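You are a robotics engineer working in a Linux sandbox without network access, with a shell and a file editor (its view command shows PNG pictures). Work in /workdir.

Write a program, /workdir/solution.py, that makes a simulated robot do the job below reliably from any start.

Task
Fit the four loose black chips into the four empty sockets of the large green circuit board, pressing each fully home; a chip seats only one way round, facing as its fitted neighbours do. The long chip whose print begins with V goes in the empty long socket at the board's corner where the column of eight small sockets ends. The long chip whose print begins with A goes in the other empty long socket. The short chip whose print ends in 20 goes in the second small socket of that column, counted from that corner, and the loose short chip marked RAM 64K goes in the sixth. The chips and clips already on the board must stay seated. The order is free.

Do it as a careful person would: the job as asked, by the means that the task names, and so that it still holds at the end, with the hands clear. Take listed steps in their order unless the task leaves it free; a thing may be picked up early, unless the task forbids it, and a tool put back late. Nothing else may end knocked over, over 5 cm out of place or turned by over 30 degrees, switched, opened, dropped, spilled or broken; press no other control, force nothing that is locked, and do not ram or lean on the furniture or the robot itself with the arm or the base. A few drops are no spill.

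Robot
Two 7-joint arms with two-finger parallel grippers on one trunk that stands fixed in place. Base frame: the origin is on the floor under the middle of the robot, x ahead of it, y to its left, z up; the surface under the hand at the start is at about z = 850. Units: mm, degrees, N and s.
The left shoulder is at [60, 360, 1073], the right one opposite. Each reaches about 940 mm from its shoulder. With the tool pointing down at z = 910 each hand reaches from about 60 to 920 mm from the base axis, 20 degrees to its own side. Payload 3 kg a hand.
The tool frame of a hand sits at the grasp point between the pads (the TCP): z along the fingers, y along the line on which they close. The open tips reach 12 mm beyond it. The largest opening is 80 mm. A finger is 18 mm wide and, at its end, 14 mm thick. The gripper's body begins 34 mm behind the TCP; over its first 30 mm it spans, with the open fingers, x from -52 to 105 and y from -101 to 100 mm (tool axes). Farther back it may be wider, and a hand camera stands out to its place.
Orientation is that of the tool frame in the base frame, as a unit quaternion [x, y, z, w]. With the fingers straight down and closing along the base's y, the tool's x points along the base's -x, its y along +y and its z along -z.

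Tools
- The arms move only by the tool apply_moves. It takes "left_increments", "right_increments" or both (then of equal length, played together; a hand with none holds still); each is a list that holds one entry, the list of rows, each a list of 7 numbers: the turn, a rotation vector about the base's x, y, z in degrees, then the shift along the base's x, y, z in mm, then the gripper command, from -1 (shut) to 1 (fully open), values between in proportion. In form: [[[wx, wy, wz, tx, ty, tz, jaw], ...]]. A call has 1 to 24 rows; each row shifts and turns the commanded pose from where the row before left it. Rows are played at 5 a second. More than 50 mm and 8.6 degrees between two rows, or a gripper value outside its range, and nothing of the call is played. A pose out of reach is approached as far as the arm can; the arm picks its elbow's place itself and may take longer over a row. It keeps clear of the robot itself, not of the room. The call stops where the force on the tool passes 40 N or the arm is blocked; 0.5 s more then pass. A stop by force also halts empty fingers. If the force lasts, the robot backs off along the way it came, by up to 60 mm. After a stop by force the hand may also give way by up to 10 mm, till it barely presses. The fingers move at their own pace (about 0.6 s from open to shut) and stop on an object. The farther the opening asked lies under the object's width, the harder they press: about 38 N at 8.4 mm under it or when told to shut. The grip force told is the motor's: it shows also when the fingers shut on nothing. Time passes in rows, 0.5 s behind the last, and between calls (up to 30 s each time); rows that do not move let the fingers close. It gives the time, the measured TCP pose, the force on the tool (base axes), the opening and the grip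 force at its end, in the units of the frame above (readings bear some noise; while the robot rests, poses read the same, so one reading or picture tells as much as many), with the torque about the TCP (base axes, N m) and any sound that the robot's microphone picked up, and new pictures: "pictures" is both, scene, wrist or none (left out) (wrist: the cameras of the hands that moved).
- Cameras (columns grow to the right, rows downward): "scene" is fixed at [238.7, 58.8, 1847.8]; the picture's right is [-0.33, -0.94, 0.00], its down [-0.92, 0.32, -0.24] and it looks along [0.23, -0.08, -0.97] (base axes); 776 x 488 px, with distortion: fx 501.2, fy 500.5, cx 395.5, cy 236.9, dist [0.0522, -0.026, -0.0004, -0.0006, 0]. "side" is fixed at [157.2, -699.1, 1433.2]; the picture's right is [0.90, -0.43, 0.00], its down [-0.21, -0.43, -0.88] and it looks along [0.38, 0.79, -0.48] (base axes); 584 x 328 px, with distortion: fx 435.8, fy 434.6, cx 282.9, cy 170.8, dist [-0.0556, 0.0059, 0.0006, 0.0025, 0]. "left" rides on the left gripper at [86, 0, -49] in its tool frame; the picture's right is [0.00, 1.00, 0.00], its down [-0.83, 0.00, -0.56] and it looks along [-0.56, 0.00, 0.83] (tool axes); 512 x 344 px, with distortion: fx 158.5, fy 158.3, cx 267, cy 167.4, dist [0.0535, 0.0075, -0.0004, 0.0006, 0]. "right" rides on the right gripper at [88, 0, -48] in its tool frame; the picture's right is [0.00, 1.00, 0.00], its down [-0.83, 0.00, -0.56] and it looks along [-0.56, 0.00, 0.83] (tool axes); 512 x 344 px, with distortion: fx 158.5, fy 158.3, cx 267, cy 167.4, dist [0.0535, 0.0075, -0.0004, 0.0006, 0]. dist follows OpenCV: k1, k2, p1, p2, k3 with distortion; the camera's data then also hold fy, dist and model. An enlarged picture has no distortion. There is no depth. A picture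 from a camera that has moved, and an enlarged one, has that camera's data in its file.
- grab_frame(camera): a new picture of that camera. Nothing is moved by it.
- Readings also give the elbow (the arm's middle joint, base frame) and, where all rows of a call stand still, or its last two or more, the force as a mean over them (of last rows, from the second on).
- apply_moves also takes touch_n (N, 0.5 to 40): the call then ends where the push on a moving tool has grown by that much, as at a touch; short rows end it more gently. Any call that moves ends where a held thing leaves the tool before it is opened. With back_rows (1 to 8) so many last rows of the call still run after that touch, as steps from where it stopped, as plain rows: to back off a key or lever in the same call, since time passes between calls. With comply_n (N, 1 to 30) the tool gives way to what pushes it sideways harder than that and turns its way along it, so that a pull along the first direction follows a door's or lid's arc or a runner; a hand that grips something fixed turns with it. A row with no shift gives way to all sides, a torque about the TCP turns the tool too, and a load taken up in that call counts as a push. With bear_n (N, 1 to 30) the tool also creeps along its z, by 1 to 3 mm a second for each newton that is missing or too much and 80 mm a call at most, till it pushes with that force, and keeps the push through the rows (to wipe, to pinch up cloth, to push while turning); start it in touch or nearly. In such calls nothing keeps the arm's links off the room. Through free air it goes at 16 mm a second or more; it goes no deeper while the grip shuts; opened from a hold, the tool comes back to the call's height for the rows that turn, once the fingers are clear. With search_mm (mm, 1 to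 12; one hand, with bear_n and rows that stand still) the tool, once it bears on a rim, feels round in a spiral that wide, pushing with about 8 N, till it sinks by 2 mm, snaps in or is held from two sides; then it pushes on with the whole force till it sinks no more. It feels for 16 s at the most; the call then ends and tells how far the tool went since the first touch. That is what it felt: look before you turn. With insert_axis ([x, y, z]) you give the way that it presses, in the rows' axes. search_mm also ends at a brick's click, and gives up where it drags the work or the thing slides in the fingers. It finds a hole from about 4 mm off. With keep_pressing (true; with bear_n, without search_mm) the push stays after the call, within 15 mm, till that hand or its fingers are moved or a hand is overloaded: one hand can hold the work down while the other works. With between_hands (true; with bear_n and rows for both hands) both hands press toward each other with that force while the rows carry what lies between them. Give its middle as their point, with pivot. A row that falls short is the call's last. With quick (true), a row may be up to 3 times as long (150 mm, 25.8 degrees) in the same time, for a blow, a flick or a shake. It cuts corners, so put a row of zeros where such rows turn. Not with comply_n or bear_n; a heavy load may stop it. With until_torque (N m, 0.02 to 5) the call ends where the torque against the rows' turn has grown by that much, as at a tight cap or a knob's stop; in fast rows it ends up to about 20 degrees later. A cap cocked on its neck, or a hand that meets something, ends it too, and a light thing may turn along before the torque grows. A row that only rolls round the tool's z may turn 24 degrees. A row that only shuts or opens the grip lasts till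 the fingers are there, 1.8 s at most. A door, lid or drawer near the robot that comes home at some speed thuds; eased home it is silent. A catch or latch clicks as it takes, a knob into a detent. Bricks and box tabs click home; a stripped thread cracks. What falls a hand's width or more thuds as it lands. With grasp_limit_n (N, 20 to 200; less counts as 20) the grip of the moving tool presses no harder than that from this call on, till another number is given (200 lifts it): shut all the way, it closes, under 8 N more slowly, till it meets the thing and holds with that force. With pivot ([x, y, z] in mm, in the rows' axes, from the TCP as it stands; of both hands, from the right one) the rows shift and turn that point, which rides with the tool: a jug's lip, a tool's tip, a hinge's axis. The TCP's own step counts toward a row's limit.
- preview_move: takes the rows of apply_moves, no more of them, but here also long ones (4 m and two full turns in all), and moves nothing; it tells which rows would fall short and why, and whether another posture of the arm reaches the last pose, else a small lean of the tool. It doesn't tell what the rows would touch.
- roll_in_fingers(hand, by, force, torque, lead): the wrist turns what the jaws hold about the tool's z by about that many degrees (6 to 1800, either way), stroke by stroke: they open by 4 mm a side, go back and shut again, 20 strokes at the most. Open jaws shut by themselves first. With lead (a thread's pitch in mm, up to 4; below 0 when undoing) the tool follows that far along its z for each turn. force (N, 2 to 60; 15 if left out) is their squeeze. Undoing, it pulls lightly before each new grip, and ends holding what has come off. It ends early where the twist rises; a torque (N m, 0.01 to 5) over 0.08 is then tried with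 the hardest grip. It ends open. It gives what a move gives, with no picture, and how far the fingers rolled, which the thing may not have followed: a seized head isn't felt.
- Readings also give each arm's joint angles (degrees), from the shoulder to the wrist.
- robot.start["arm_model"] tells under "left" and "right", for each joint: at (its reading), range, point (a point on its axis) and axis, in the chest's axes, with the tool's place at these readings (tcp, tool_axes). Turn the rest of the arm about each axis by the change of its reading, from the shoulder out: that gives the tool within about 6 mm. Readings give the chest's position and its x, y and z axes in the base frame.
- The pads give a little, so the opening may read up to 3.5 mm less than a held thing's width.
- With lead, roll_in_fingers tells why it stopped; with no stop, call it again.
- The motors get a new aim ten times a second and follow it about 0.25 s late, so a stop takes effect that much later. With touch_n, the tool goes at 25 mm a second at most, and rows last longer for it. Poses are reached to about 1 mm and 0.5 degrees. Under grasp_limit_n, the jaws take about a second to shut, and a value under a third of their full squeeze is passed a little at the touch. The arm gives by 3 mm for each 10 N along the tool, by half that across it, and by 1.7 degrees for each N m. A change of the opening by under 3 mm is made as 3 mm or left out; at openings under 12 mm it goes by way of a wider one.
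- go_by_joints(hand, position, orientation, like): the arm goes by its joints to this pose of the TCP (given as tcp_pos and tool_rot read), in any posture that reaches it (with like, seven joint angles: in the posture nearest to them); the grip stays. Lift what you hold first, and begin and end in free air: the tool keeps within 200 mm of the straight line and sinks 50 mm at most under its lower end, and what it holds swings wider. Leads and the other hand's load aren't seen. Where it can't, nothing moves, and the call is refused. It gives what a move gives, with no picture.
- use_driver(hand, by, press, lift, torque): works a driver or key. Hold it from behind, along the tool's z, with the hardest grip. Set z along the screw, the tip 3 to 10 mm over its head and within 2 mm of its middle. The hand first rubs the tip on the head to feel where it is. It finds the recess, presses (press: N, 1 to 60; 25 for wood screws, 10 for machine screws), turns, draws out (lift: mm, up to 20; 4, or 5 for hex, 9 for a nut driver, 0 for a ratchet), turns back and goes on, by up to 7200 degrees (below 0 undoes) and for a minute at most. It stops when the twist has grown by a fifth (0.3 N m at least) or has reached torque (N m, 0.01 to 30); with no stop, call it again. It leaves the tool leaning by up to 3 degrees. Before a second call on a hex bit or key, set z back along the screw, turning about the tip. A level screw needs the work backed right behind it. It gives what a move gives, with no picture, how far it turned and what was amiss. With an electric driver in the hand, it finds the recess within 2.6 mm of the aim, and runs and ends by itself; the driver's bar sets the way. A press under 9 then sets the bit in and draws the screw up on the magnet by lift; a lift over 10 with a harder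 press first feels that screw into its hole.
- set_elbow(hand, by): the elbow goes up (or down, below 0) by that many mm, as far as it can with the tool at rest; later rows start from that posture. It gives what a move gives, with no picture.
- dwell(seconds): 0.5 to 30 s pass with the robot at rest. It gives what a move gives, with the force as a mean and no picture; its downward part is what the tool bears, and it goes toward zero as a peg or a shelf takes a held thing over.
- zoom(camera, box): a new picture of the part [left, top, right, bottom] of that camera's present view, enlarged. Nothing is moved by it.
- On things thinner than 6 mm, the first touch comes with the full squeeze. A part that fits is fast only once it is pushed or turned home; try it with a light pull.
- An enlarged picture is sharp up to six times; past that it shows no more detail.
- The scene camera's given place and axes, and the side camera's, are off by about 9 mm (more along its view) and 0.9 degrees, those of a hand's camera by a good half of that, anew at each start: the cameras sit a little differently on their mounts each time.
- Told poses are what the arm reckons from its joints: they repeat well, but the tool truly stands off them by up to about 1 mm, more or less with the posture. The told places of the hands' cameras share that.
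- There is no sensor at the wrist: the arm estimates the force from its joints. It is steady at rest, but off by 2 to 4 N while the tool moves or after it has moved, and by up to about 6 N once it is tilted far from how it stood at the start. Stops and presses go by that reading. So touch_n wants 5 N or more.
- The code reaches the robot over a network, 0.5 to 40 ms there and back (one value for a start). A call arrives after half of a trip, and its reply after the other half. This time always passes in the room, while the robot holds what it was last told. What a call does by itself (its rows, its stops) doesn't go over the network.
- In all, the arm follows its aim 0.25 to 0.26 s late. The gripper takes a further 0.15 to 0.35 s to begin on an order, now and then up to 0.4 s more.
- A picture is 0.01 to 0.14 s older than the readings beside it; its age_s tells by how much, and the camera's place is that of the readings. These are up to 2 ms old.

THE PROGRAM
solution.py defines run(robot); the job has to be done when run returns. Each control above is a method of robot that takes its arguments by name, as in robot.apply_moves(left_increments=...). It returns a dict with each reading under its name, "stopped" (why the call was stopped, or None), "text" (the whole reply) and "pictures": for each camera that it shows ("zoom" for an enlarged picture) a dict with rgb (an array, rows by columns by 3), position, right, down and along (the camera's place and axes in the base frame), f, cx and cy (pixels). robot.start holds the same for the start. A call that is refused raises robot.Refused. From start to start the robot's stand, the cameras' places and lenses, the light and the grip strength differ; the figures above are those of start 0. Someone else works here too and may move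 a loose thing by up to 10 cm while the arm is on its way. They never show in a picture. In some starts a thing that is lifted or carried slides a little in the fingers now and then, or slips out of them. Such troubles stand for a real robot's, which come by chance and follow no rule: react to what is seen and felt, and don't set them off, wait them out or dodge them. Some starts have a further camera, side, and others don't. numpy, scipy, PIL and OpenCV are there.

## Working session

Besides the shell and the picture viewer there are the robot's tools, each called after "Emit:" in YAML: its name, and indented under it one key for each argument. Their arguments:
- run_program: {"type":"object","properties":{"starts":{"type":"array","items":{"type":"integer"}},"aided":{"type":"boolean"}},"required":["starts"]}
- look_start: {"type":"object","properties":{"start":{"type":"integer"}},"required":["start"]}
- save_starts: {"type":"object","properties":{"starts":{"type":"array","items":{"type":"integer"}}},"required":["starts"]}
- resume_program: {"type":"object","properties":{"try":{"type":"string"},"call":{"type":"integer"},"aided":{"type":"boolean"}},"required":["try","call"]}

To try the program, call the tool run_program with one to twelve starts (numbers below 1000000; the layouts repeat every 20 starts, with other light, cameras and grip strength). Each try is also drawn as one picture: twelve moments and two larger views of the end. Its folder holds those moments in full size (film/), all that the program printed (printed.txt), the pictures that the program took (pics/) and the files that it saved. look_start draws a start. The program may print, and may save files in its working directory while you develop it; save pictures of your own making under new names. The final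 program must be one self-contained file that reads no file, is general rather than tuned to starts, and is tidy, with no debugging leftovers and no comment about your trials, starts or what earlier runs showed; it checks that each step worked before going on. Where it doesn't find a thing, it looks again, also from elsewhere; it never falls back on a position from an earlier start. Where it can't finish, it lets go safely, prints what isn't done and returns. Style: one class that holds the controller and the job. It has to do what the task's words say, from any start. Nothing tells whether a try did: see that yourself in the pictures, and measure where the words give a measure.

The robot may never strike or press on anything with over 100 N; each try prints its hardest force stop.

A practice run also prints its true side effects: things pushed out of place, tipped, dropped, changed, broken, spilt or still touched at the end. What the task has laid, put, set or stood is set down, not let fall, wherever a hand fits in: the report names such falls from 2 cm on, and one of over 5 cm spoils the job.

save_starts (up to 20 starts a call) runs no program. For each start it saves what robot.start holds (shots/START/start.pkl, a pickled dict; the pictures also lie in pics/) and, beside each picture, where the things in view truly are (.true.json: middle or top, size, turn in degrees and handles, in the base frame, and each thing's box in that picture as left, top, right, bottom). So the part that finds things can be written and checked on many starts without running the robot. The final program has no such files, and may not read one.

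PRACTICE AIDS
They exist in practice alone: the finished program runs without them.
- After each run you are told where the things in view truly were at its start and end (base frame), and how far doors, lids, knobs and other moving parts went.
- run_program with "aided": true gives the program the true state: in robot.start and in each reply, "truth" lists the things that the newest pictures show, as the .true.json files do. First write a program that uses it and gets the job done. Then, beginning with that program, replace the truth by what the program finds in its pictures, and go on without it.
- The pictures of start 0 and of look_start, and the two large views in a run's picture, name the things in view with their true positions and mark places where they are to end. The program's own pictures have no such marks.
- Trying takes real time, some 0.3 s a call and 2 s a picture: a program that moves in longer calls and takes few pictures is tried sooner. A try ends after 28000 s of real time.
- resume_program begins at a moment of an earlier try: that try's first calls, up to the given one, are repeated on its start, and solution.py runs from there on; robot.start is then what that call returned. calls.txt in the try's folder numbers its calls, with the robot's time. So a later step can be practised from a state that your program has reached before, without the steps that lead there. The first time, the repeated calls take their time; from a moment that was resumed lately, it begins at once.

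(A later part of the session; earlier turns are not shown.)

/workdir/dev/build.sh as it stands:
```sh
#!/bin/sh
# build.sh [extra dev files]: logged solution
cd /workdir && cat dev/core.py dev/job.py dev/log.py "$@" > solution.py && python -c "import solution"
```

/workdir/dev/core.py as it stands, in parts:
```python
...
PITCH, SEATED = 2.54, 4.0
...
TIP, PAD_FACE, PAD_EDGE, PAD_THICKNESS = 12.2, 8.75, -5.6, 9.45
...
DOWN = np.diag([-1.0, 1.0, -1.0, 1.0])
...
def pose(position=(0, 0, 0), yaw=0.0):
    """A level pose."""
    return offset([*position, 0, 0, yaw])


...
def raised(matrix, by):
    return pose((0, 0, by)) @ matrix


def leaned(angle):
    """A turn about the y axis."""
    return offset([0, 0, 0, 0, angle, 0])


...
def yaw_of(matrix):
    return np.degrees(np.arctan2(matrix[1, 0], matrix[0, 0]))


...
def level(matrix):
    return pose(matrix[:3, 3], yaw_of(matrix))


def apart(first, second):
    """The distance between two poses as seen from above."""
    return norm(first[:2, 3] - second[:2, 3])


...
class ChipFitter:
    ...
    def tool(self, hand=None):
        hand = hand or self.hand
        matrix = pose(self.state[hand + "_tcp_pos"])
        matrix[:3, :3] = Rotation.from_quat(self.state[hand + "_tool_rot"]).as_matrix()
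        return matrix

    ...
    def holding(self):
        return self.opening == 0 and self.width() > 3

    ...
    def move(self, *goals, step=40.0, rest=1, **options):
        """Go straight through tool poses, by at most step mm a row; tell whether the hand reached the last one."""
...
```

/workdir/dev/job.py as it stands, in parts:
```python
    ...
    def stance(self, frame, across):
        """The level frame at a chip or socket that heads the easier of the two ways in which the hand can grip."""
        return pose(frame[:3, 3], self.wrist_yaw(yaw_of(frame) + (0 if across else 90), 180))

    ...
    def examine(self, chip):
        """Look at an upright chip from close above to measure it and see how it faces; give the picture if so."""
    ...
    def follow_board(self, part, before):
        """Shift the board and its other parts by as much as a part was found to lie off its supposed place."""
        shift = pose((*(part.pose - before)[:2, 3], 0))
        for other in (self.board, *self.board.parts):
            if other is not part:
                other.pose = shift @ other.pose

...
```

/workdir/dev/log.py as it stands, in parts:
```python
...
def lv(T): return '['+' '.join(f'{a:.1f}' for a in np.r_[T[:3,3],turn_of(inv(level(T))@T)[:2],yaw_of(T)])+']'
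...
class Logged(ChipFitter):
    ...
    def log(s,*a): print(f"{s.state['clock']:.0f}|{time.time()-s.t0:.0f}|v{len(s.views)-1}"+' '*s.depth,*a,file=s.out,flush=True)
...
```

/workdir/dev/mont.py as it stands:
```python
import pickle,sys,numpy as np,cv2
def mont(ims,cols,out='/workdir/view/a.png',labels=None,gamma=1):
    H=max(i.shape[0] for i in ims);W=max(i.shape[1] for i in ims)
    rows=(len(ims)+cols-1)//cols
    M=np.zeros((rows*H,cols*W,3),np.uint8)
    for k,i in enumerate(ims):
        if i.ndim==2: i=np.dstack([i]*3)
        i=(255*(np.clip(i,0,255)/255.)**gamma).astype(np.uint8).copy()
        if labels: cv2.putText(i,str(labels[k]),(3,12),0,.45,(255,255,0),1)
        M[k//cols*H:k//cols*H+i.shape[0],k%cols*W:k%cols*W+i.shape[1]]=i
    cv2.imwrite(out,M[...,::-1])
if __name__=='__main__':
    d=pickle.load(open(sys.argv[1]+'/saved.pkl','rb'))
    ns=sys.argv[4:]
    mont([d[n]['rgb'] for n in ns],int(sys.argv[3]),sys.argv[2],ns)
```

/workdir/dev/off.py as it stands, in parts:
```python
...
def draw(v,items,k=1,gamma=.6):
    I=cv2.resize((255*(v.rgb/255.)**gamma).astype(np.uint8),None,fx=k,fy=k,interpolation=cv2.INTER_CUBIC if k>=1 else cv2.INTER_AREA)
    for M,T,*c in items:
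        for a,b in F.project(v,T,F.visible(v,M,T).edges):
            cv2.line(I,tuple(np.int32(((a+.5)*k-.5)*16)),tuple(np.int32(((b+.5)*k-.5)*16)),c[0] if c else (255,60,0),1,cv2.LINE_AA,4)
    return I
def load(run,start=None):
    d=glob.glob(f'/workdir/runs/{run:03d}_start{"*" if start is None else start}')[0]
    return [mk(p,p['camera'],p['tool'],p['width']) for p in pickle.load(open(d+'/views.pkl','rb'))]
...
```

```bash
cd /workdir; grep -n "" runs/020_start10/log.txt | grep -n "attempt 20" | head -20; awk '/>> attempt 20/{c++} c>=1' runs/020_start10/log.txt | grep -v "support\|likeness" | tail -120 | cut -c1-200
```

```text
289:289:250|481|v37 >> attempt 20
335:335:278|526|v45 attempt 20 = None
1130:1130:895|1751|v138 >> attempt 20
1144:1144:936|1802|v138 attempt 20 = None
1246:1246:954|1854|v142 >> attempt 20
1260:1260:993|1898|v142 attempt 20 = None
1272:1272:1003|1917|v144 >> attempt 20
1303:1303:1028|1952|v148 attempt 20 = None
1315:1315:1041|1975|v150 >> attempt 20
1341:1341:1057|1996|v154 attempt 20 = None
1353:1353:1066|2014|v156 >> attempt 20
1379:1379:1082|2035|v160 attempt 20 = None
1391:1391:1090|2051|v162 >> attempt 20
1433:1433:1113|2082|v169 attempt 20 = None
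1434:1434:1113|2082|v169 >> attempt 20
1446:1446:1113|2085|v172 attempt 20 = None
1541:1541:1160|2156|v176 >> attempt 20
1553:1553:1160|2158|v179 attempt 20 = None
1095|2057|v164  identify S[618.3 92.1 859.0 1.2 0.0 89.3] = True
1095|2057|v164  plan_grip S[618.4 92.2 859.3 1.3 0.9 89.2] tilt 2 ('[618.3 92.2 867.9 0.0 0.0 -0.8]', False, 0.0)
1097|2059|v164   play l 8 [618.6 91.6 882.1 0.1 0.0 -0.7] F [-0.9, -0.7, -0.5] w 32.9  
1099|2060|v164   play l 6 6 [618.6 92.2 868.2 0.1 0.0 -0.7] F [-1.0, 0.4, 0.7] w 32.9  
1099|2061|v165    fit S[618.4 92.2 859.3 1.3 0.9 89.2] = [618.5 91.6 859.0 0.1 0.3 89.2],0.91
1099|2061|v165   locate S[618.4 92.2 859.3 1.3 0.9 89.2] = view
1100|2064|v165   play l 2 [618.5 91.5 868.2 0.0 0.0 -0.7] F [-0.5, -0.5, 1.2] w 18.4  
1102|2066|v165   play l 5 [618.7 92.2 886.7 0.1 0.0 -0.7] F [0.9, 0.0, -0.3] w 18.4  
1102|2066|v165  pick S[618.4 92.2 859.3 1.3 0.9 89.2] = True
1102|2067|v166   hold True [-0.0 -0.0 -9.3 0.2 -0.1 89.5] q0.97
1104|2070|v166   play l 4 [616.5 92.1 886.6 -0.3 -0.2 -0.2] F [-1.6, 0.2, -0.7] w 18.4  
1104|2071|v167   hold True [0.0 -0.0 -9.3 0.2 -0.1 89.5] q0.97
1104|2072|v168    fit S[616.6 36.1 860.3 0.0 0.0 89.6] = [616.5 36.1 860.6 0.1 0.1 89.6],1.00
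1104|2072|v168   locate S[616.6 36.1 860.3 0.0 0.0 89.6] = view
1105|2074|v168   play l 6 [616.6 35.6 887.0 0.1 -0.1 0.2] F [-1.3, 0.8, -1.0] w 18.4  
1106|2075|v168   play l 3 [616.5 36.6 881.7 0.1 -0.1 0.2] F [-1.4, -0.2, -1.0] w 18.4  
1108|2077|v168   play l 5 6 [616.8 36.5 877.8 -0.3 -0.3 0.2] F [-0.9, 1.9, 0.4] w 18.4  
1108|2077|v168   let_go [0.3 -0.2 8.2 -0.1 0.3 0.1]
1109|2078|v168   play l 2 [616.8 36.4 877.9 -0.3 -0.3 -0.1] F [-0.8, 1.8, 0.9] w 23.5  
1110|2079|v168   play l 3 [616.8 36.3 897.9 -0.3 -0.3 -0.1] F [-1.2, 0.2, -1.4] w 23.5  
1110|2079|v168  set_on_socket 20 = True
1113|2081|v168  play l 8 [690.7 36.5 917.3 0.0 -0.1 -0.3] F [-1.2, -0.5, 0.2] w 23.5  
1113|2082|v169   fit S[616.6 36.1 864.3 0.0 0.0 89.6] = [616.5 36.7 862.1 -5.3 0.2 89.5],0.49
1113|2082|v169   fit S[616.6 36.1 864.3 0.0 0.0 89.6] = [620.0 36.9 864.5 1.0 -0.3 89.3],0.93
1113|2082|v169   fit S[616.6 36.1 864.3 0.0 0.0 89.6] = [612.1 36.5 864.0 5.1 -11.1 91.2],0.57
1113|2082|v169  locate S[616.6 36.1 864.3 0.0 0.0 89.6],6 = view
1113|2082|v169  notch_sign  = 0.7971444
1113|2082|v169  in_socket 20 = False
1113|2082|v169 attempt 20 = None
1113|2082|v169 >> attempt 20
1113|2082|v169  in_socket 20 = False
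1113|2083|v170   fit S[641.4 35.9 864.5 1.0 1.2 89.6] = [642.5 36.5 864.8 0.8 0.2 89.4],0.86
1113|2083|v170   fit S[641.4 35.9 864.5 1.0 1.2 89.6] = [642.5 36.5 864.8 0.8 0.2 89.4],0.82
1113|2083|v170  locate S[641.4 35.9 864.5 1.0 1.2 89.6],4 = view
1113|2084|v171   fit S[628.9 36.4 864.8 1.3 0.1 89.6] = [629.5 36.6 864.7 1.1 -0.5 89.6],0.92
1113|2084|v171   fit S[628.9 36.4 864.8 1.3 0.1 89.6] = [629.4 36.7 865.2 1.6 0.1 89.5],0.92
1113|2084|v171  locate S[628.9 36.4 864.8 1.3 0.1 89.6],4 = view
1113|2085|v172   fit S[603.2 36.2 865.0 0.9 1.0 89.4] = [603.9 36.7 865.3 1.0 1.9 89.4],0.97
1113|2085|v172   fit S[603.2 36.2 865.0 0.9 1.0 89.4] = [603.9 36.7 865.3 1.0 1.8 89.4],0.97
1113|2085|v172  locate S[603.2 36.2 865.0 0.9 1.0 89.4],4 = view
1113|2085|v172  plan_grip S[620.0 36.9 864.5 1.0 -0.3 89.3] tilt 1 None
1113|2085|v172 attempt 20 = None
1117|2088|v172   play l 17 [449.5 420.1 1100.2 -0.2 0.1 -0.0] F [-1.1, -0.6, -0.9] w 23.5  
1121|2092|v172   play r 14 [681.2 -101.7 1091.5 0.1 14.8 -0.1] F [-1.3, -0.1, 0.4] w 23.0  
1121|2107|v173   new_patches [652.3 -101.8 862.0 0.0 0.0 0.0],view,S = [669.9 38.2 862.0 0.0 0.0 -85.1],[619.8 36.1 862.0 0.0 0.0 86.0]
1131|2113|v173   play r 14 [450.9 -419.7 1099.2 -0.1 0.3 0.2] F [0.3, 1.0, 0.4] w 23.0  
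1135|2116|v173    play l 17 [653.4 33.4 914.8 0.5 -0.1 -4.0] F [0.7, 0.9, 0.3] w 23.5  
1137|2119|v174    play l 8 [708.4 30.8 914.3 -0.1 0.2 -4.0] F [-0.6, -0.7, -0.8] w 23.5  
1137|2123|v175    fit S[614.4 36.5 858.0 0.0 0.0 86.0] = [614.1 36.7 867.2 -1.4 -4.4 91.6],0.36
1137|2123|v175    fit S[614.4 36.5 858.0 0.0 0.0 86.0] = [610.6 36.2 858.1 101.1 -4.3 -93.8],0.69
1137|2124|v175    fit S[614.4 36.5 858.0 0.0 0.0 86.0] = [609.2 36.4 859.9 -148.8 1.0 88.5],0.34
1137|2124|v175    fit S[613.7 36.6 860.0 -0.0 -4.0 91.2] = [619.8 36.9 863.2 23.4 -1.1 90.2],0.80
1137|2125|v175    fit S[613.7 36.6 860.0 -0.0 -4.0 91.2] = [610.1 36.4 858.6 92.1 -3.5 -92.9],0.65
1137|2125|v175    fit S[613.7 36.6 860.0 -0.0 -4.0 91.2] = [622.1 34.9 859.6 -148.8 3.4 -85.6],0.45
1137|2125|v175    fit S[614.4 36.6 858.0 0.0 4.0 91.2] = [610.6 36.4 857.9 51.3 3.2 -86.2],0.37
1137|2126|v175    fit S[614.4 36.6 858.0 0.0 4.0 91.2] = [610.9 34.2 856.9 57.5 5.5 -87.7],0.47
1137|2126|v175    fit S[614.4 36.6 858.0 0.0 4.0 91.2] = [620.3 34.5 857.3 173.2 0.2 -88.4],0.42
1137|2127|v175    fit S[612.5 36.6 862.1 -0.0 -8.0 91.2] = [617.4 34.4 859.4 41.7 -5.2 92.2],0.33
1137|2127|v175    fit S[612.5 36.6 862.1 -0.0 -8.0 91.2] = [610.7 36.3 858.0 100.6 -3.9 -93.6],0.71
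1137|2127|v175    fit S[612.5 36.6 862.1 -0.0 -8.0 91.2] = [623.3 36.5 856.5 -168.9 0.2 -90.1],0.40
1137|2128|v175    fit S[612.5 36.9 861.9 0.0 8.0 88.6] = [618.6 36.9 864.5 10.6 -0.4 89.9],0.45
1137|2128|v175    fit S[612.5 36.9 861.9 0.0 8.0 88.6] = [616.9 31.2 855.8 107.9 4.8 88.9],0.25
1137|2129|v175    fit S[612.5 36.9 861.9 0.0 8.0 88.6] = [615.5 39.0 856.0 144.1 0.3 -90.5],0.32
1137|2129|v175    fit S[612.4 36.5 862.3 0.0 -12.0 96.4] = [607.0 36.6 864.5 45.0 13.3 -83.8],0.42
1137|2129|v175    fit S[612.4 36.5 862.3 0.0 -12.0 96.4] = [606.5 34.4 863.6 56.3 15.8 -82.1],0.35
1137|2130|v175    fit S[612.4 36.5 862.3 0.0 -12.0 96.4] = [616.7 39.6 865.1 176.8 0.4 -84.1],0.29
1137|2130|v175    fit S[612.5 36.9 861.9 0.0 12.0 88.6] = [619.0 36.0 862.7 42.3 13.7 81.6],0.54
1137|2130|v175    fit S[612.5 36.9 861.9 0.0 12.0 88.6] = [614.9 37.7 857.5 114.5 8.8 83.7],0.27
1137|2131|v175    fit S[612.5 36.9 861.9 0.0 12.0 88.6] = [617.7 33.0 859.5 176.0 -0.5 -95.9],0.26
1137|2131|v175    fit S[611.2 36.9 864.0 0.0 4.0 88.6] = [608.8 36.6 860.8 47.9 -5.0 -92.8],0.48
1137|2131|v175    fit S[611.2 36.9 864.0 0.0 4.0 88.6] = [610.7 36.3 858.0 100.6 -3.8 -93.5],0.71
1137|2132|v175    fit S[611.2 36.9 864.0 0.0 4.0 88.6] = [614.7 36.3 855.8 148.1 -0.7 -91.4],0.26
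1137|2132|v175    fit S[618.2 34.2 858.0 0.0 0.0 91.2] = [619.9 36.8 864.7 -0.4 0.2 89.3],0.84
1137|2133|v175    fit S[618.2 34.2 858.0 0.0 0.0 91.2] = [621.6 34.8 851.7 111.4 -2.5 91.3],0.30
1137|2133|v175    fit S[618.2 34.2 858.0 0.0 0.0 91.2] = [622.7 39.1 856.6 -173.3 -0.3 -92.1],0.34
1137|2133|v175    fit S[618.5 34.0 857.9 -0.0 -4.0 99.0] = [619.8 37.0 861.6 39.7 -3.2 91.4],0.60
1137|2134|v175    fit S[618.5 34.0 857.9 -0.0 -4.0 99.0] = [616.9 34.7 856.4 138.4 -2.5 92.3],0.36
1137|2134|v175    fit S[618.5 34.0 857.9 -0.0 -4.0 99.0] = [616.2 32.5 855.8 -162.3 -1.7 96.5],0.29
1137|2134|v175    fit S[616.5 34.3 861.8 -0.0 -8.0 99.0] = [618.7 36.9 866.8 0.7 -10.8 95.1],0.71
1137|2135|v175    fit S[616.5 34.3 861.8 -0.0 -8.0 99.0] = [610.2 32.5 866.3 60.2 15.0 -82.9],0.45
1137|2135|v175    fit S[616.5 34.3 861.8 -0.0 -8.0 99.0] = [620.0 35.4 857.8 -177.5 0.2 -85.0],0.45
1137|2136|v175    fit S[615.7 36.6 856.0 -0.0 8.0 83.4] = [613.1 34.3 856.4 62.5 0.9 -90.1],0.44
1137|2136|v175    fit S[615.7 36.6 856.0 -0.0 8.0 83.4] = [610.5 36.3 857.9 91.0 -3.3 -92.6],0.52
1137|2136|v175    fit S[615.7 36.6 856.0 -0.0 8.0 83.4] = [617.0 35.0 855.0 170.2 -1.5 -97.0],0.39
1137|2137|v175    fit S[611.8 36.4 864.4 0.0 -16.0 96.4] = [618.7 36.9 866.8 0.7 -10.8 95.2],0.69
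1137|2137|v175    fit S[611.8 36.4 864.4 0.0 -16.0 96.4] = [616.7 37.8 860.8 101.1 -8.1 95.2],0.38
1137|2137|v175    fit S[611.8 36.4 864.4 0.0 -16.0 96.4] = [617.8 39.5 863.0 176.7 0.4 -84.0],0.32
1137|2138|v175    fit S[611.9 36.8 864.2 0.0 16.0 80.8] = [617.0 36.3 868.5 24.7 16.5 80.8],0.55
1137|2138|v175    fit S[611.9 36.8 864.2 0.0 16.0 80.8] = [609.1 36.4 860.8 60.5 -12.7 -97.2],0.53
1137|2139|v175    fit S[611.9 36.8 864.2 0.0 16.0 80.8] = [616.0 37.4 864.5 166.2 -2.9 -102.0],0.29
1137|2139|v175    fit S[619.1 34.1 856.1 0.0 4.0 99.0] = [611.2 31.4 860.9 52.7 2.3 -83.1],0.27
1137|2139|v175    fit S[619.1 34.1 856.1 0.0 4.0 99.0] = [624.1 34.5 848.9 90.8 1.5 95.5],0.24
1137|2140|v175    fit S[619.1 34.1 856.1 0.0 4.0 99.0] = [618.1 31.3 852.7 -160.1 1.3 95.3],0.29
1137|2140|v175    fit S[616.6 34.2 861.7 0.0 -12.0 101.6] = [618.7 36.9 866.8 0.7 -10.9 95.2],0.69
1137|2141|v175    fit S[616.6 34.2 861.7 0.0 -12.0 101.6] = [614.3 36.7 869.3 88.5 -16.8 101.0],0.24
1137|2141|v175    fit S[616.6 34.2 861.7 0.0 -12.0 101.6] = [617.5 35.4 858.9 167.9 1.6 -85.4],0.38
1137|2141|v175   possible_poses S,[619.8 36.1 862.0 0.0 0.0 86.0] = [619.9 36.8 864.7 -0.4 0.2 89.3]
1160|2154|v175    play l 7 [694.0 36.7 918.2 -0.2 -0.1 -0.7] F [-1.2, 0.5, -0.8] w 23.5  
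1160|2156|v176     fit S[619.9 36.8 864.7 -0.4 0.2 89.3] = [619.9 36.9 864.6 1.0 -0.2 89.4],0.94
1160|2156|v176     fit S[619.9 36.8 864.7 -0.4 0.2 89.3] = [619.9 36.9 864.6 1.0 -0.2 89.4],0.94
1160|2156|v176     fit S[619.9 36.8 864.7 -0.4 0.2 89.3] = [616.7 39.2 860.1 -0.2 7.2 88.5],0.49
1160|2156|v176    locate S[619.9 36.8 864.7 -0.4 0.2 89.3],6 = view
1160|2156|v176    notch_sign  = 0.8025515
1160|2156|v176   identify S[619.9 36.8 864.7 -0.4 0.2 89.3] = True
1160|2156|v176  search_area 20,[652.3 -101.8 862.0 0.0 0.0 0.0] = None
1160|2156|v176 find_chip 20 = True
1160|2156|v176 >> attempt 20
1160|2156|v176  in_socket 20 = False
1160|2157|v177   fit S[642.5 36.5 864.8 0.8 0.2 89.4] = [642.3 36.3 865.2 1.3 0.4 89.5],0.92
1160|2157|v177   fit S[642.5 36.5 864.8 0.8 0.2 89.4] = [642.3 36.3 865.2 1.3 0.4 89.5],0.92
1160|2157|v177  locate S[642.5 36.5 864.8 0.8 0.2 89.4],4 = view
1160|2157|v178   fit S[629.5 36.6 864.7 1.1 -0.5 89.6] = [629.4 36.4 864.8 1.0 -0.8 89.7],0.93
1160|2157|v178   fit S[629.5 36.6 864.7 1.1 -0.5 89.6] = [629.4 36.4 864.8 1.0 -0.8 89.7],0.93
1160|2157|v178  locate S[629.5 36.6 864.7 1.1 -0.5 89.6],4 = view
1160|2158|v179   fit S[603.9 36.7 865.3 1.0 1.9 89.4] = [603.8 36.5 865.4 1.2 4.3 89.5],0.89
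1160|2158|v179   fit S[603.9 36.7 865.3 1.0 1.9 89.4] = [603.8 36.5 865.4 1.2 4.3 89.5],0.89
1160|2158|v179  locate S[603.9 36.7 865.3 1.0 1.9 89.4],4 = view
1160|2158|v179  plan_grip S[619.9 36.9 864.6 1.0 -0.2 89.4] tilt 1 None
1160|2158|v179 attempt 20 = None
1164|2161|v179 play l 17 [450.4 420.2 1100.0 0.0 0.0 -0.1] F [-1.5, 0.0, -1.2] w 23.5  
```

```bash
cd /workdir; cat dev/rel.py; python dev/rel.py 20,64K 15 16 17 18 20 2>&1 | cut -c1-200; python - <<'E'
exec(open('/workdir/dev/off.py').read())
vs=load(20,10)
mont([draw(vs[i],[]) for i in (167,168,169,172)],2)
E
```

```text
import sys,re,glob,numpy as np
np.set_printoptions(precision=1,suppress=True,linewidth=200,floatmode='fixed',sign=' ')
NOUT=1
def vs(l): return [np.array(x.split(),float) for x in re.findall(r'\[([-\d. ]+)\]',l)]
for d in sorted(sum((glob.glob(f'/workdir/runs/{r}_start*') for r in sys.argv[2:]),[])):
    L=open(d+'/log.txt').read().split('\n')
    for i,l in enumerate(L):
        if '>> attempt' in l: mark=l.split()[-1]
        if ' let_go' in l and abs(vs(l)[0][:2]).max()<5 and mark in sys.argv[1].split(','):
            S=[vs(x)[0] for x in L[:i] if ' locate' in x][-1]
            tool=vs(L[i-1])[0]
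            out=[];best=None
            for x in L[i:]:
                if '>> attempt' in x: break
                if ' fit ' in x:
                    q=float(x.split(',')[-1])
                    if best is None or q>best[0]: best=(q,vs(x)[1])
                if ' locate' in x:
                    e=best[1]-S; a=np.radians(S[5]); c,s=np.cos(a),np.sin(a)
                    out.append(np.array([c*e[0]+s*e[1],-s*e[0]+c*e[1],e[2],(e[5]+90)%180-90])); best=None
                if 'HEARD' in x: out.append('snap@'+x.split()[4])
            print(d[-7:].split('t')[-1].rjust(2),mark.ljust(3),vs(l)[0][[0,1,2,5]],'F',L[i-1].split('F [')[1].split(']')[0].split()[-1],(vs(L[i+1])[0]-tool)[:5],'->',*out[:NOUT])
```

View /workdir/view/a.png

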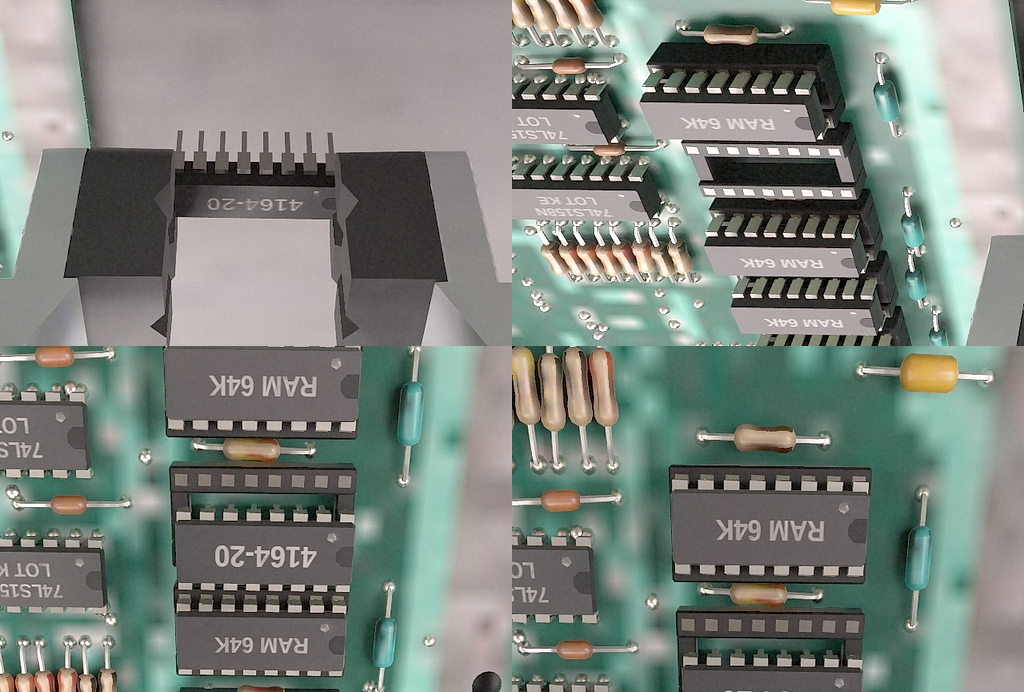

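```bash
cd /workdir; python dev/rel.py 20,64K 010 011 014 015 016 017 018 020 2>&1 | cut -c1-200
```

```text
 0 20  [-0.0  0.0  9.1 -0.1] F -0.8 [ 0.3 -0.1  0.0  0.0  0.0] -> [ 0.2 -0.1  3.5  0.1]
 0 64K [-0.4 -0.1  7.8 -0.0] F -0.8 [ 0.0  0.0 -0.1  0.0  0.0] -> [-0.1 -0.0  3.9 -0.2]
 1 20  [ 0.3 -0.3  8.5  0.4] F 2.1 [ 0.1  0.0  0.0  0.0  0.0] -> [ 0.6 -0.6  3.8  0.5]
 1 64K [ 0.1 -0.4  8.8  0.3] F 1.9 [ 0.0  0.1 -1.0 -0.2  0.0] -> [ 0.1 -0.4  3.2 -0.1]
10 20  [ 0.0 -0.8  8.1 -0.1] F -0.4 [-0.4  0.1  0.0  0.0  0.0] -> [ 0.4  0.1  3.8 -0.1]
10 64K [-0.5 -0.4  8.3  0.1] F 0.5 [ 0.1  0.2 -0.4  0.0  0.1] -> [ 0.3 -0.2  3.9  0.3]
11 20  [ 0.3 -0.2  8.9 -0.0] F 3.0 [ 0.1 -0.1 -1.1  0.4  0.2] -> [ 0.4 -0.2  3.8  0.3]
11 64K [-0.2  0.1  8.5  0.1] F 2.2 [-0.2  0.1 -0.9  0.0  0.0] -> [-1.1 -0.2  4.0 -0.1]
 2 20  [ 0.3 -0.2  8.7 -0.2] F 0.7 [-0.3  0.4 -0.8  0.0  0.1] -> [ 0.4  0.4  4.2 -0.1]
 2 64K [ 0.6 -0.5  8.9 -0.2] F 1.7 [ 0.1 -0.3 -1.2  0.0  0.0] -> [ 0.7 -0.4  4.2 -0.3]
 3 20  [-0.2  0.1  8.8  0.0] F 3.5 [-0.1  0.0  0.0  0.0  0.0] -> [ 0.4  0.5  3.9 -2.9]
 3 64K [-0.3 -0.4  8.0 -0.0] F 2.4 [ 0.0  0.0  0.0  0.0  0.0] -> [-0.2 -0.1  3.7 -0.2]
 4 20  [ 0.3  0.1  8.3 -0.1] F 1.8 [ 0.0  0.0  0.0  0.0  0.0] -> [ 0.3  0.2  4.0 -0.2]
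 4 64K [ 0.0 -0.0  7.8 -0.0] F 0.3 [ 0.2  0.3  0.2  0.4  0.0] -> [ 0.1  0.5  4.2 -0.2]
 5 20  [ 0.2 -0.4  8.6  0.4] F 1.9 [ 0.0  0.0 -0.1  0.0  0.1] -> [ 0.2 -0.2  3.4  0.6]
 5 64K [ 0.4 -0.1  8.3 -0.1] F 2.6 [ 0.0  0.1 -0.4 -0.1  0.5] -> [ 0.4  2.6  3.7  0.0]
 5 64K [ 0.2  0.1  7.2  0.2] F 0.4 [ 0.0  0.0  0.1  0.0  0.0] -> [ 0.3  0.2  3.3 -0.1]
 6 20  [ 0.2 -0.1  8.8 -0.1] F 0.2 [ 0.0  0.0  0.0  0.0  0.0] -> [ 0.5  0.3  3.9 -0.2]
 6 64K [-0.0  0.2  7.5  0.2] F 0.0 [ 0.1  0.0  0.2  0.3  0.2] -> [-0.3  0.1  4.0 -0.2]
 7 20  [ 0.1 -0.1  9.1  0.2] F -0.1 [ 0.0  0.0 -0.1  0.0  0.0] -> [-0.2  0.1  3.5  0.6]
 7 64K [ 0.1  0.4  7.8  0.0] F -0.1 [ 0.0  0.1 -0.1  0.0  0.0] -> [ 0.2  1.2  4.0  0.0]
 8 20  [-0.1 -0.3  8.2  0.1] F 1.4 [ 0.0  0.1  0.0  0.0  0.0] -> [ 0.1  0.2  4.5  0.0]
 8 64K [-0.6 -0.2  7.6  0.1] F 0.5 [ 0.0  0.1  0.1 -0.4  0.3] -> [-0.1  0.2  4.1 -0.1]
 9 20  [ 0.2 -0.8  8.7  0.2] F 3.0 [ 0.1  0.1 -1.2  0.2  0.5] -> [ 0.9  4.7  3.8 -0.3]
 9 64K [-0.3  0.4  8.7  0.1] F 1.0 [ 0.0  0.0  0.2  0.4 -0.2] -> [ 1.1  0.5  3.8  1.8]
 3 20  [ 0.1 -0.4  8.5  0.1] F 2.0 [-0.1  0.0  0.1  0.0  0.0] -> [ 0.2  0.3  4.3  0.0]
 3 64K [ 0.1 -0.0  8.4  0.1] F 2.2 [ 0.0  0.1  0.0  0.0  0.0] -> [ 1.2  0.3  4.4  0.0]
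 5 20  [ 0.0  0.1  9.6  0.4] F 1.6 [ 0.0  0.0  0.0  0.0  0.0] -> [ 0.1 -0.1  3.8  0.5]
 5 64K [ 0.2  0.5  9.1  0.1] F 0.8 [ 0.0 -0.1 -0.1  0.0  0.0] -> [-0.0  0.3  3.7  0.0]
 9 20  [-0.9  0.5 10.4  0.0] F 1.2 [ 0.0  0.0  0.1  0.0  0.0] -> [-0.5  0.5  4.2  0.2]
 9 64K [-0.1 -0.3  9.2  0.0] F 1.5 [ 0.0  0.0  0.0  0.0  0.1] -> [ 0.3 -0.4  3.3 -0.5]
 0 20  [-0.4 -0.2  9.4 -0.1] F -2.6 [ 0.0  0.3 -0.2  0.3  0.0] -> [ 0.3 -0.3  3.8  0.3]
 0 64K [-0.3 -0.1  9.4  0.0] F -2.0 [-0.1  0.1  0.0  0.0  0.0] -> [-0.1 -0.0  4.2  0.2]
 1 20  [-0.2  0.6  8.2 -0.2] F -0.4 [ 0.2  0.3  0.1  0.0  0.0] -> [ 0.2  0.1  4.0 -0.2]
 2 20  [-0.2 -0.2  9.6 -0.5] F -1.0 [ 0.0  0.3 -0.9 -0.1  0.1] -> [ 0.6 -0.2  4.1 -0.3]
 2 64K [ 0.1 -0.4  9.2  0.0] F -0.4 [ 0.0  0.1  0.0  0.0  0.0] -> [-0.0  0.2  4.0  0.2]
 9 64K [-0.1 -0.3 10.1 -0.2] F 1.7 [ 0.0  0.0  0.0  0.0  0.0] -> [ 0.5 -0.3  3.6 -0.7]
 9 20  [-0.2  0.0  8.2  0.0] F 1.6 [ 0.0  0.1  0.0  0.0  0.0] -> [ 0.9 -1.8  3.5 -0.4]
 2 20  [ 0.4  0.4  8.9 -0.1] F 1.0 [-0.1  0.0 -0.1  0.0  0.0] -> [ 0.3  0.9  4.5  0.2]
 4 20  [ 0.2  0.6  8.6  0.2] F 3.4 [ 0.0  0.1  0.0  0.0  0.0] -> [ 0.1  1.0  4.1  0.2]
 4 64K [-0.4 -0.0  8.0  0.0] F 1.6 [ 0.0 -0.1  0.1  0.0  0.0] -> [-0.4  0.3  4.2  0.0]
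 6 20  [ 0.1 -0.3  9.6  0.3] F 0.5 [ 0.0  0.2  0.0 -0.4 -0.3] -> [ 0.7 -1.3  3.8  0.0]
 6 64K [ 0.5 -0.0  9.9 -0.2] F 1.2 [ 0.0  0.0  0.0  0.0  0.0] -> [ 0.8  0.4  3.6 -0.1]
 3 20  [-0.2 -0.2  9.6  0.1] F 2.8 [ 0.0  0.1  0.0 -0.3 -0.4] -> [-0.0  0.1  3.5  3.8]
 3 64K [-0.5 -0.4 10.1  0.0] F 1.9 [ 0.2  0.1 -0.4  0.3  0.4] -> [-0.1 -0.2  3.6 -0.6]
 7 20  [-0.3 -0.1  8.3  0.4] F 0.9 [ 0.0 -0.1  0.1  0.0  0.0] -> [-0.3  0.5  4.4  0.4]
 7 64K [-0.5  0.2  8.5  0.0] F 0.0 [-0.1  0.0  0.0  0.0  0.0] -> [-0.8  1.6  5.4  0.2]
 8 20  [ 0.1  0.3  8.1 -0.1] F 1.1 [ 0.9 -0.3  0.3  0.0 -0.1] -> [-0.4 -0.5  3.8  0.2]
 8 64K [ 0.1 -0.4  8.8 -0.1] F 0.7 [ 0.1  0.0  0.0  0.0  0.0] -> [ 0.3 -0.4  4.2  0.0]
10 64K [ 0.2 -0.6  8.9  0.3] F -0.5 [ 0.0  0.0  0.1  0.0  0.0] -> [ 0.8 -0.3  4.0 -0.2]
10 20  [ 0.3 -0.2  8.2  0.1] F 0.4 [ 0.0 -0.1  0.1  0.0  0.0] -> [ 0.8 -3.4  4.2 -0.3]
11 20  [ 0.0  0.1  9.7  0.1] F 0.0 [ 0.0  0.0  0.0  0.0  0.0] -> [ 0.2 -0.3  3.5 -0.1]
11 64K [ 0.1  0.0  9.4 -0.1] F 1.1 [ 0.0  0.0  0.0  0.0  0.0] -> [ 0.4  0.1  4.0  0.0]
 3 20  [-0.2 -0.0  8.4 -0.0] F 1.1 [ 0.0  0.2  0.5  0.0 -0.4] -> [ 0.2  0.4  3.8 -0.1]
 3 64K [ 0.7  0.0  8.6 -0.1] F 2.0 [ 0.0 -0.1 -0.1  0.0  0.0] -> [ 1.1  0.1  3.7 -4.0]
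 4 20  [ 0.1 -0.4  9.8  0.4] F 2.4 [ 0.0  0.0  0.0  0.0  0.0] -> [ 0.4 -2.0  4.1  3.3]
 4 64K [-0.0  0.2  7.9  0.3] F 3.4 [ 0.0 -0.1  0.2 -0.1 -0.1] -> [ 0.0  0.2  4.0  0.1]
 5 20  [-0.7 -0.0  8.6 -0.0] F 2.0 [ 0.0  0.0  0.0  0.0  0.0] -> [-0.6  0.3  3.8 -0.1]
 5 64K [ 0.1  0.1  9.4 -0.1] F 0.9 [ 0.0 -0.2  0.1  0.0  0.0] -> [ 0.0  0.0  3.7 -0.2]
 6 20  [-0.3  0.2  9.4 -0.1] F 0.2 [ 0.1  0.0  0.1  0.0 -0.1] -> [-0.1  0.4  4.0  0.0]
 6 64K [ 0.0 -0.1  9.0  0.2] F 0.3 [ 0.0  0.2 -0.2  0.0  0.0] -> [ 0.4 -0.3  4.8  0.0]
```

```bash
cd /workdir
cat > dev/x10.py <<'E'
class Dev(Logged):
    "release off the socket, then try to drag the chip by its top"
    def lower(s,goal,*a,**k):
        t=s.cur
        if not hasattr(s,'rng'): s.rng=np.random.default_rng(int(abs(s.lens['scene']['position'][0])*1000)); s.off=set()
        if s.holding() and t.mark not in s.off and apart(goal,t.socket.pose)<3:
            s.off.add(t.mark); r=s.rng
            d=t.socket.pose[:3,:3]@np.r_[r.uniform(-2,2),r.choice([-1,1])*r.uniform(2.5,4),0]
            goal=raised(pose(d)@goal@pose(yaw=r.uniform(-5,5)),1); s.move(raised(goal,3))
        return super().lower(goal,*a,**k)
    def err(s,t,tag):
        n=t.socket.neighbours[0]; b=n.pose; s.examine(n); s.follow_board(n,b); s.examine(t.chip)
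        s.log('ERR',tag,t.mark,lv(inv(raised(t.socket.pose,SEATED))@t.chip.pose),'board',(n.pose-b)[:3,3],round(yaw_of(n.pose)-yaw_of(b),1))
    def set_on_socket(s,t):
        r=super().set_on_socket(t)
        if r:
            s.err(t,'set')
            for back in (1.2,0):
                s.opening=0
                heading=yaw_of(s.stance(t.chip.pose,t.kind.across))
                edge=pose(t.chip.pose[:3,3],heading)@leaned(7)@pose((-PAD_FACE,0,TIP))@DOWN
                s.move(raised(edge,25),raised(edge,8))
                s.lower(raised(edge,-4))
                fix=pose((*t.socket.pose[:2,3],t.chip.pose[2,3]),yaw_of(t.socket.pose))@inv(level(t.chip.pose))
                s.move(raised(fix@s.tool(),back*0),step=1)
                s.move(raised(s.tool(),20),step=8,rest=0)
                s.err(t,f'nudged')
                if s.sound=='snap' or apart(t.chip.pose,t.socket.pose)<.8: break
        return r
E
sh dev/build.sh dev/x10.py
```

```text
(no output)
```

Emit:
run_program:
  starts: [0,1]
  aided: true

```text
start 0: the program ran to its end; ended at 539 s after 435 calls; force stops 0; side effects: none; picture: runs/021_start0/film.png
truly, at the start (base frame, mm): circuit board middle [693.0, -66.0, 865.0], turned -90.0 degrees; sound chip middle [450.0, -50.0, 854.0], turned -90.0 degrees; processor chip middle [622.0, -76.0, 861.0], turned -90.0 degrees; display chip middle [622.0, -13.0, 861.0], turned -90.0 degrees; test key middle [592.0, 280.0, 878.0], slid to -0.0 (shut 0.0, open 2.0); video chip middle [450.0, 50.0, 854.0], turned -90.0 degrees; spare memory chip middle [470.0, 150.0, 853.0], turned -90.0 degrees; red crocodile clip middle [712.0, -8.0, 886.0], turned -90.0 degrees; memory chip tester middle [618.0, 310.0, 872.0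], turned -90.0 degrees; block battery middle [670.0, 319.0, 888.0], turned -90.0 degrees; red banana plug middle [566.0, -395.0, 855.0], turned 63.0 degrees; U11 memory chip middle [400.0, 110.0, 853.0], turned -90.0 degrees; silicone work mat middle [738.0, -62.0, 852.0], turned -91.0 degrees; red test probe middle [534.0, -416.0, 856.0], turned -90.0 degrees; U16 memory chip middle [654.0, 86.0, 861.0], turned -90.0 degrees; black banana plug middle [638.0, -395.0, 855.0], turned 82.0 degrees
truly, at the end (base frame, mm): circuit board middle [694.0, -68.0, 865.0], turned -90.0 degrees; red test probe middle [534.0, -416.0, 856.0], turned -90.0 degrees; windowed chip middle [553.0, 428.0, 859.0], turned -92.0 degrees; red banana plug middle [566.0, -395.0, 855.0], turned 63.0 degrees; chip tray middle [572.0, 450.0, 854.0], turned -90.0 degrees; windowed chip middle [591.0, 428.0, 859.0], turned -87.0 degrees; black test probe middle [606.0, -416.0, 856.0], turned -90.0 degrees; test key middle [592.0, 280.0, 878.0], slid to -0.0 (shut 0.0, open 2.0); memory chip tester middle [618.0, 310.0, 872.0], turned -90.0 degrees; black banana plug middle [638.0, -395.0, 855.0], turned 82.0 degrees; block battery middle [652.0, 386.0, 858.0], turned -6.0 degrees; block battery middle [670.0, 319.0, 888.0], turned -90.0 degrees; flux brush middle [542.0, 650.0, 860.0], turned -86.0 degrees; battery cell middle [495.0, -650.0, 857.0], turned -82.0 degrees; eraser start key middle [732.0, 434.0, 909.0], slid to -0.0 (shut 0.0, open 2.0); brass wool tip cleaner middle [695.0, -422.0, 864.0], turned -90.0 degrees
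truly, parts that move: test key slides from 0 (shut) to 2 (open) mm: -0 at the start, -0 to -0 on the way, -0 at the end; tester socket lever turns from 0 (shut) to 85 (open) degrees: 0 at the start, 0 to 0 on the way, 0 at the end; eraser start key slides from 0 (shut) to 2 (open) mm: -0 at the start, -0 to -0 on the way, -0 at the end; eraser timer dial turns from 0 (shut) to 270 (open) degrees: 0 at the start, 0 to 0 on the way, 0 at the end; board power switch turns from 0 (shut) to 22 (open) degrees: -0 at the start, -0 to -0 on the way, -0 at the end; colour trimmer turns from 0 (shut) to 240 (open) degrees: 40 at the start, 40 to 40 on the way, 40 at the end; channel switch slides from 0 (shut) to 4 (open) mm: 0 at the start, 0 to 0 on the way, 0 at the end

start 1: the program ran to its end; ended at 512 s after 397 calls; force stops 0; side effects: none; picture: runs/021_start1/film.png
truly, at the start (base frame, mm): circuit board middle [643.0, -116.0, 865.0], turned -90.0 degrees; tester socket lever middle [535.0, 290.0, 901.0], turned to 0.0 degrees (shut 0.0, open 85.0); test key middle [542.0, 230.0, 878.0], slid to -0.0 (shut 0.0, open 2.0); block battery middle [620.0, 270.0, 888.0], turned -90.0 degrees; memory chip tester middle [568.0, 260.0, 872.0], turned -90.0 degrees; spare memory chip middle [420.0, 100.0, 853.0], turned -90.0 degrees; colour trimmer middle [583.0, 45.0, 860.0], turned to 40.0 degrees (shut 0.0, open 240.0); block battery middle [602.0, 336.0, 858.0], turned -6.0 degrees; processor chip middle [572.0, -126.0, 861.0], turned -90.0 degrees; U16 memory chip middle [604.0, 36.0, 861.0], turned -90.0 degrees; eraser timer dial middle [674.0, 338.0, 884.0], turned to 0.0 degrees (shut 0.0, open 270.0); U14 memory chip middle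 [629.0, 36.0, 861.0], turned -90.0 degrees; windowed chip middle [541.0, 378.0, 859.0], turned -87.0 degrees; U13 memory chip middle [642.0, 36.0, 861.0], turned -90.0 degrees; windowed chip middle [503.0, 378.0, 859.0], turned -92.0 degrees; U12 memory chip middle [655.0, 36.0, 861.0], turned -90.0 degrees
truly, at the end (base frame, mm): circuit board middle [645.0, -117.0, 865.0], turned -90.0 degrees; windowed chip middle [503.0, 378.0, 859.0], turned -92.0 degrees; tester socket lever middle [535.0, 290.0, 901.0], turned to 0.0 degrees (shut 0.0, open 85.0); red test probe middle [484.0, -466.0, 856.0], turned -90.0 degrees; red banana plug middle [516.0, -445.0, 855.0], turned 63.0 degrees; chip tray middle [522.0, 400.0, 854.0], turned -90.0 degrees; windowed chip middle [541.0, 378.0, 859.0], turned -87.0 degrees; black test probe middle [556.0, -466.0, 856.0], turned -90.0 degrees; black banana plug middle [588.0, -445.0, 855.0], turned 82.0 degrees; flux brush middle [492.0, 600.0, 860.0], turned -86.0 degrees; block battery middle [602.0, 336.0, 858.0], turned -6.0 degrees; eraser start key middle [682.0, 384.0, 909.0], slid to -0.0 (shut 0.0, open 2.0); cartridge middle [609.0, 523.0, 860.0], turned -85.0 degrees; test key middle [542.0, 230.0, 878.0], slid to -0.0 (shut 0.0, open 2.0); memory chip tester middle [568.0, 260.0, 872.0], turned -90.0 degrees; block battery middle [620.0, 270.0, 888.0], turned -90.0 degrees
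truly, parts that move: tester socket lever turns from 0 (shut) to 85 (open) degrees: 0 at the start, 0 to 0 on the way, 0 at the end; test key slides from 0 (shut) to 2 (open) mm: -0 at the start, -0 to -0 on the way, -0 at the end; colour trimmer turns from 0 (shut) to 240 (open) degrees: 40 at the start, 40 to 40 on the way, 40 at the end; eraser timer dial turns from 0 (shut) to 270 (open) degrees: 0 at the start, 0 to 0 on the way, 0 at the end; eraser start key slides from 0 (shut) to 2 (open) mm: -0 at the start, -0 to -0 on the way, -0 at the end; channel switch slides from 0 (shut) to 4 (open) mm: 0 at the start, 0 to 0 on the way, 0 at the end; board power switch turns from 0 (shut) to 22 (open) degrees: -0 at the start, -0 to -0 on the way, -0 at the end
```

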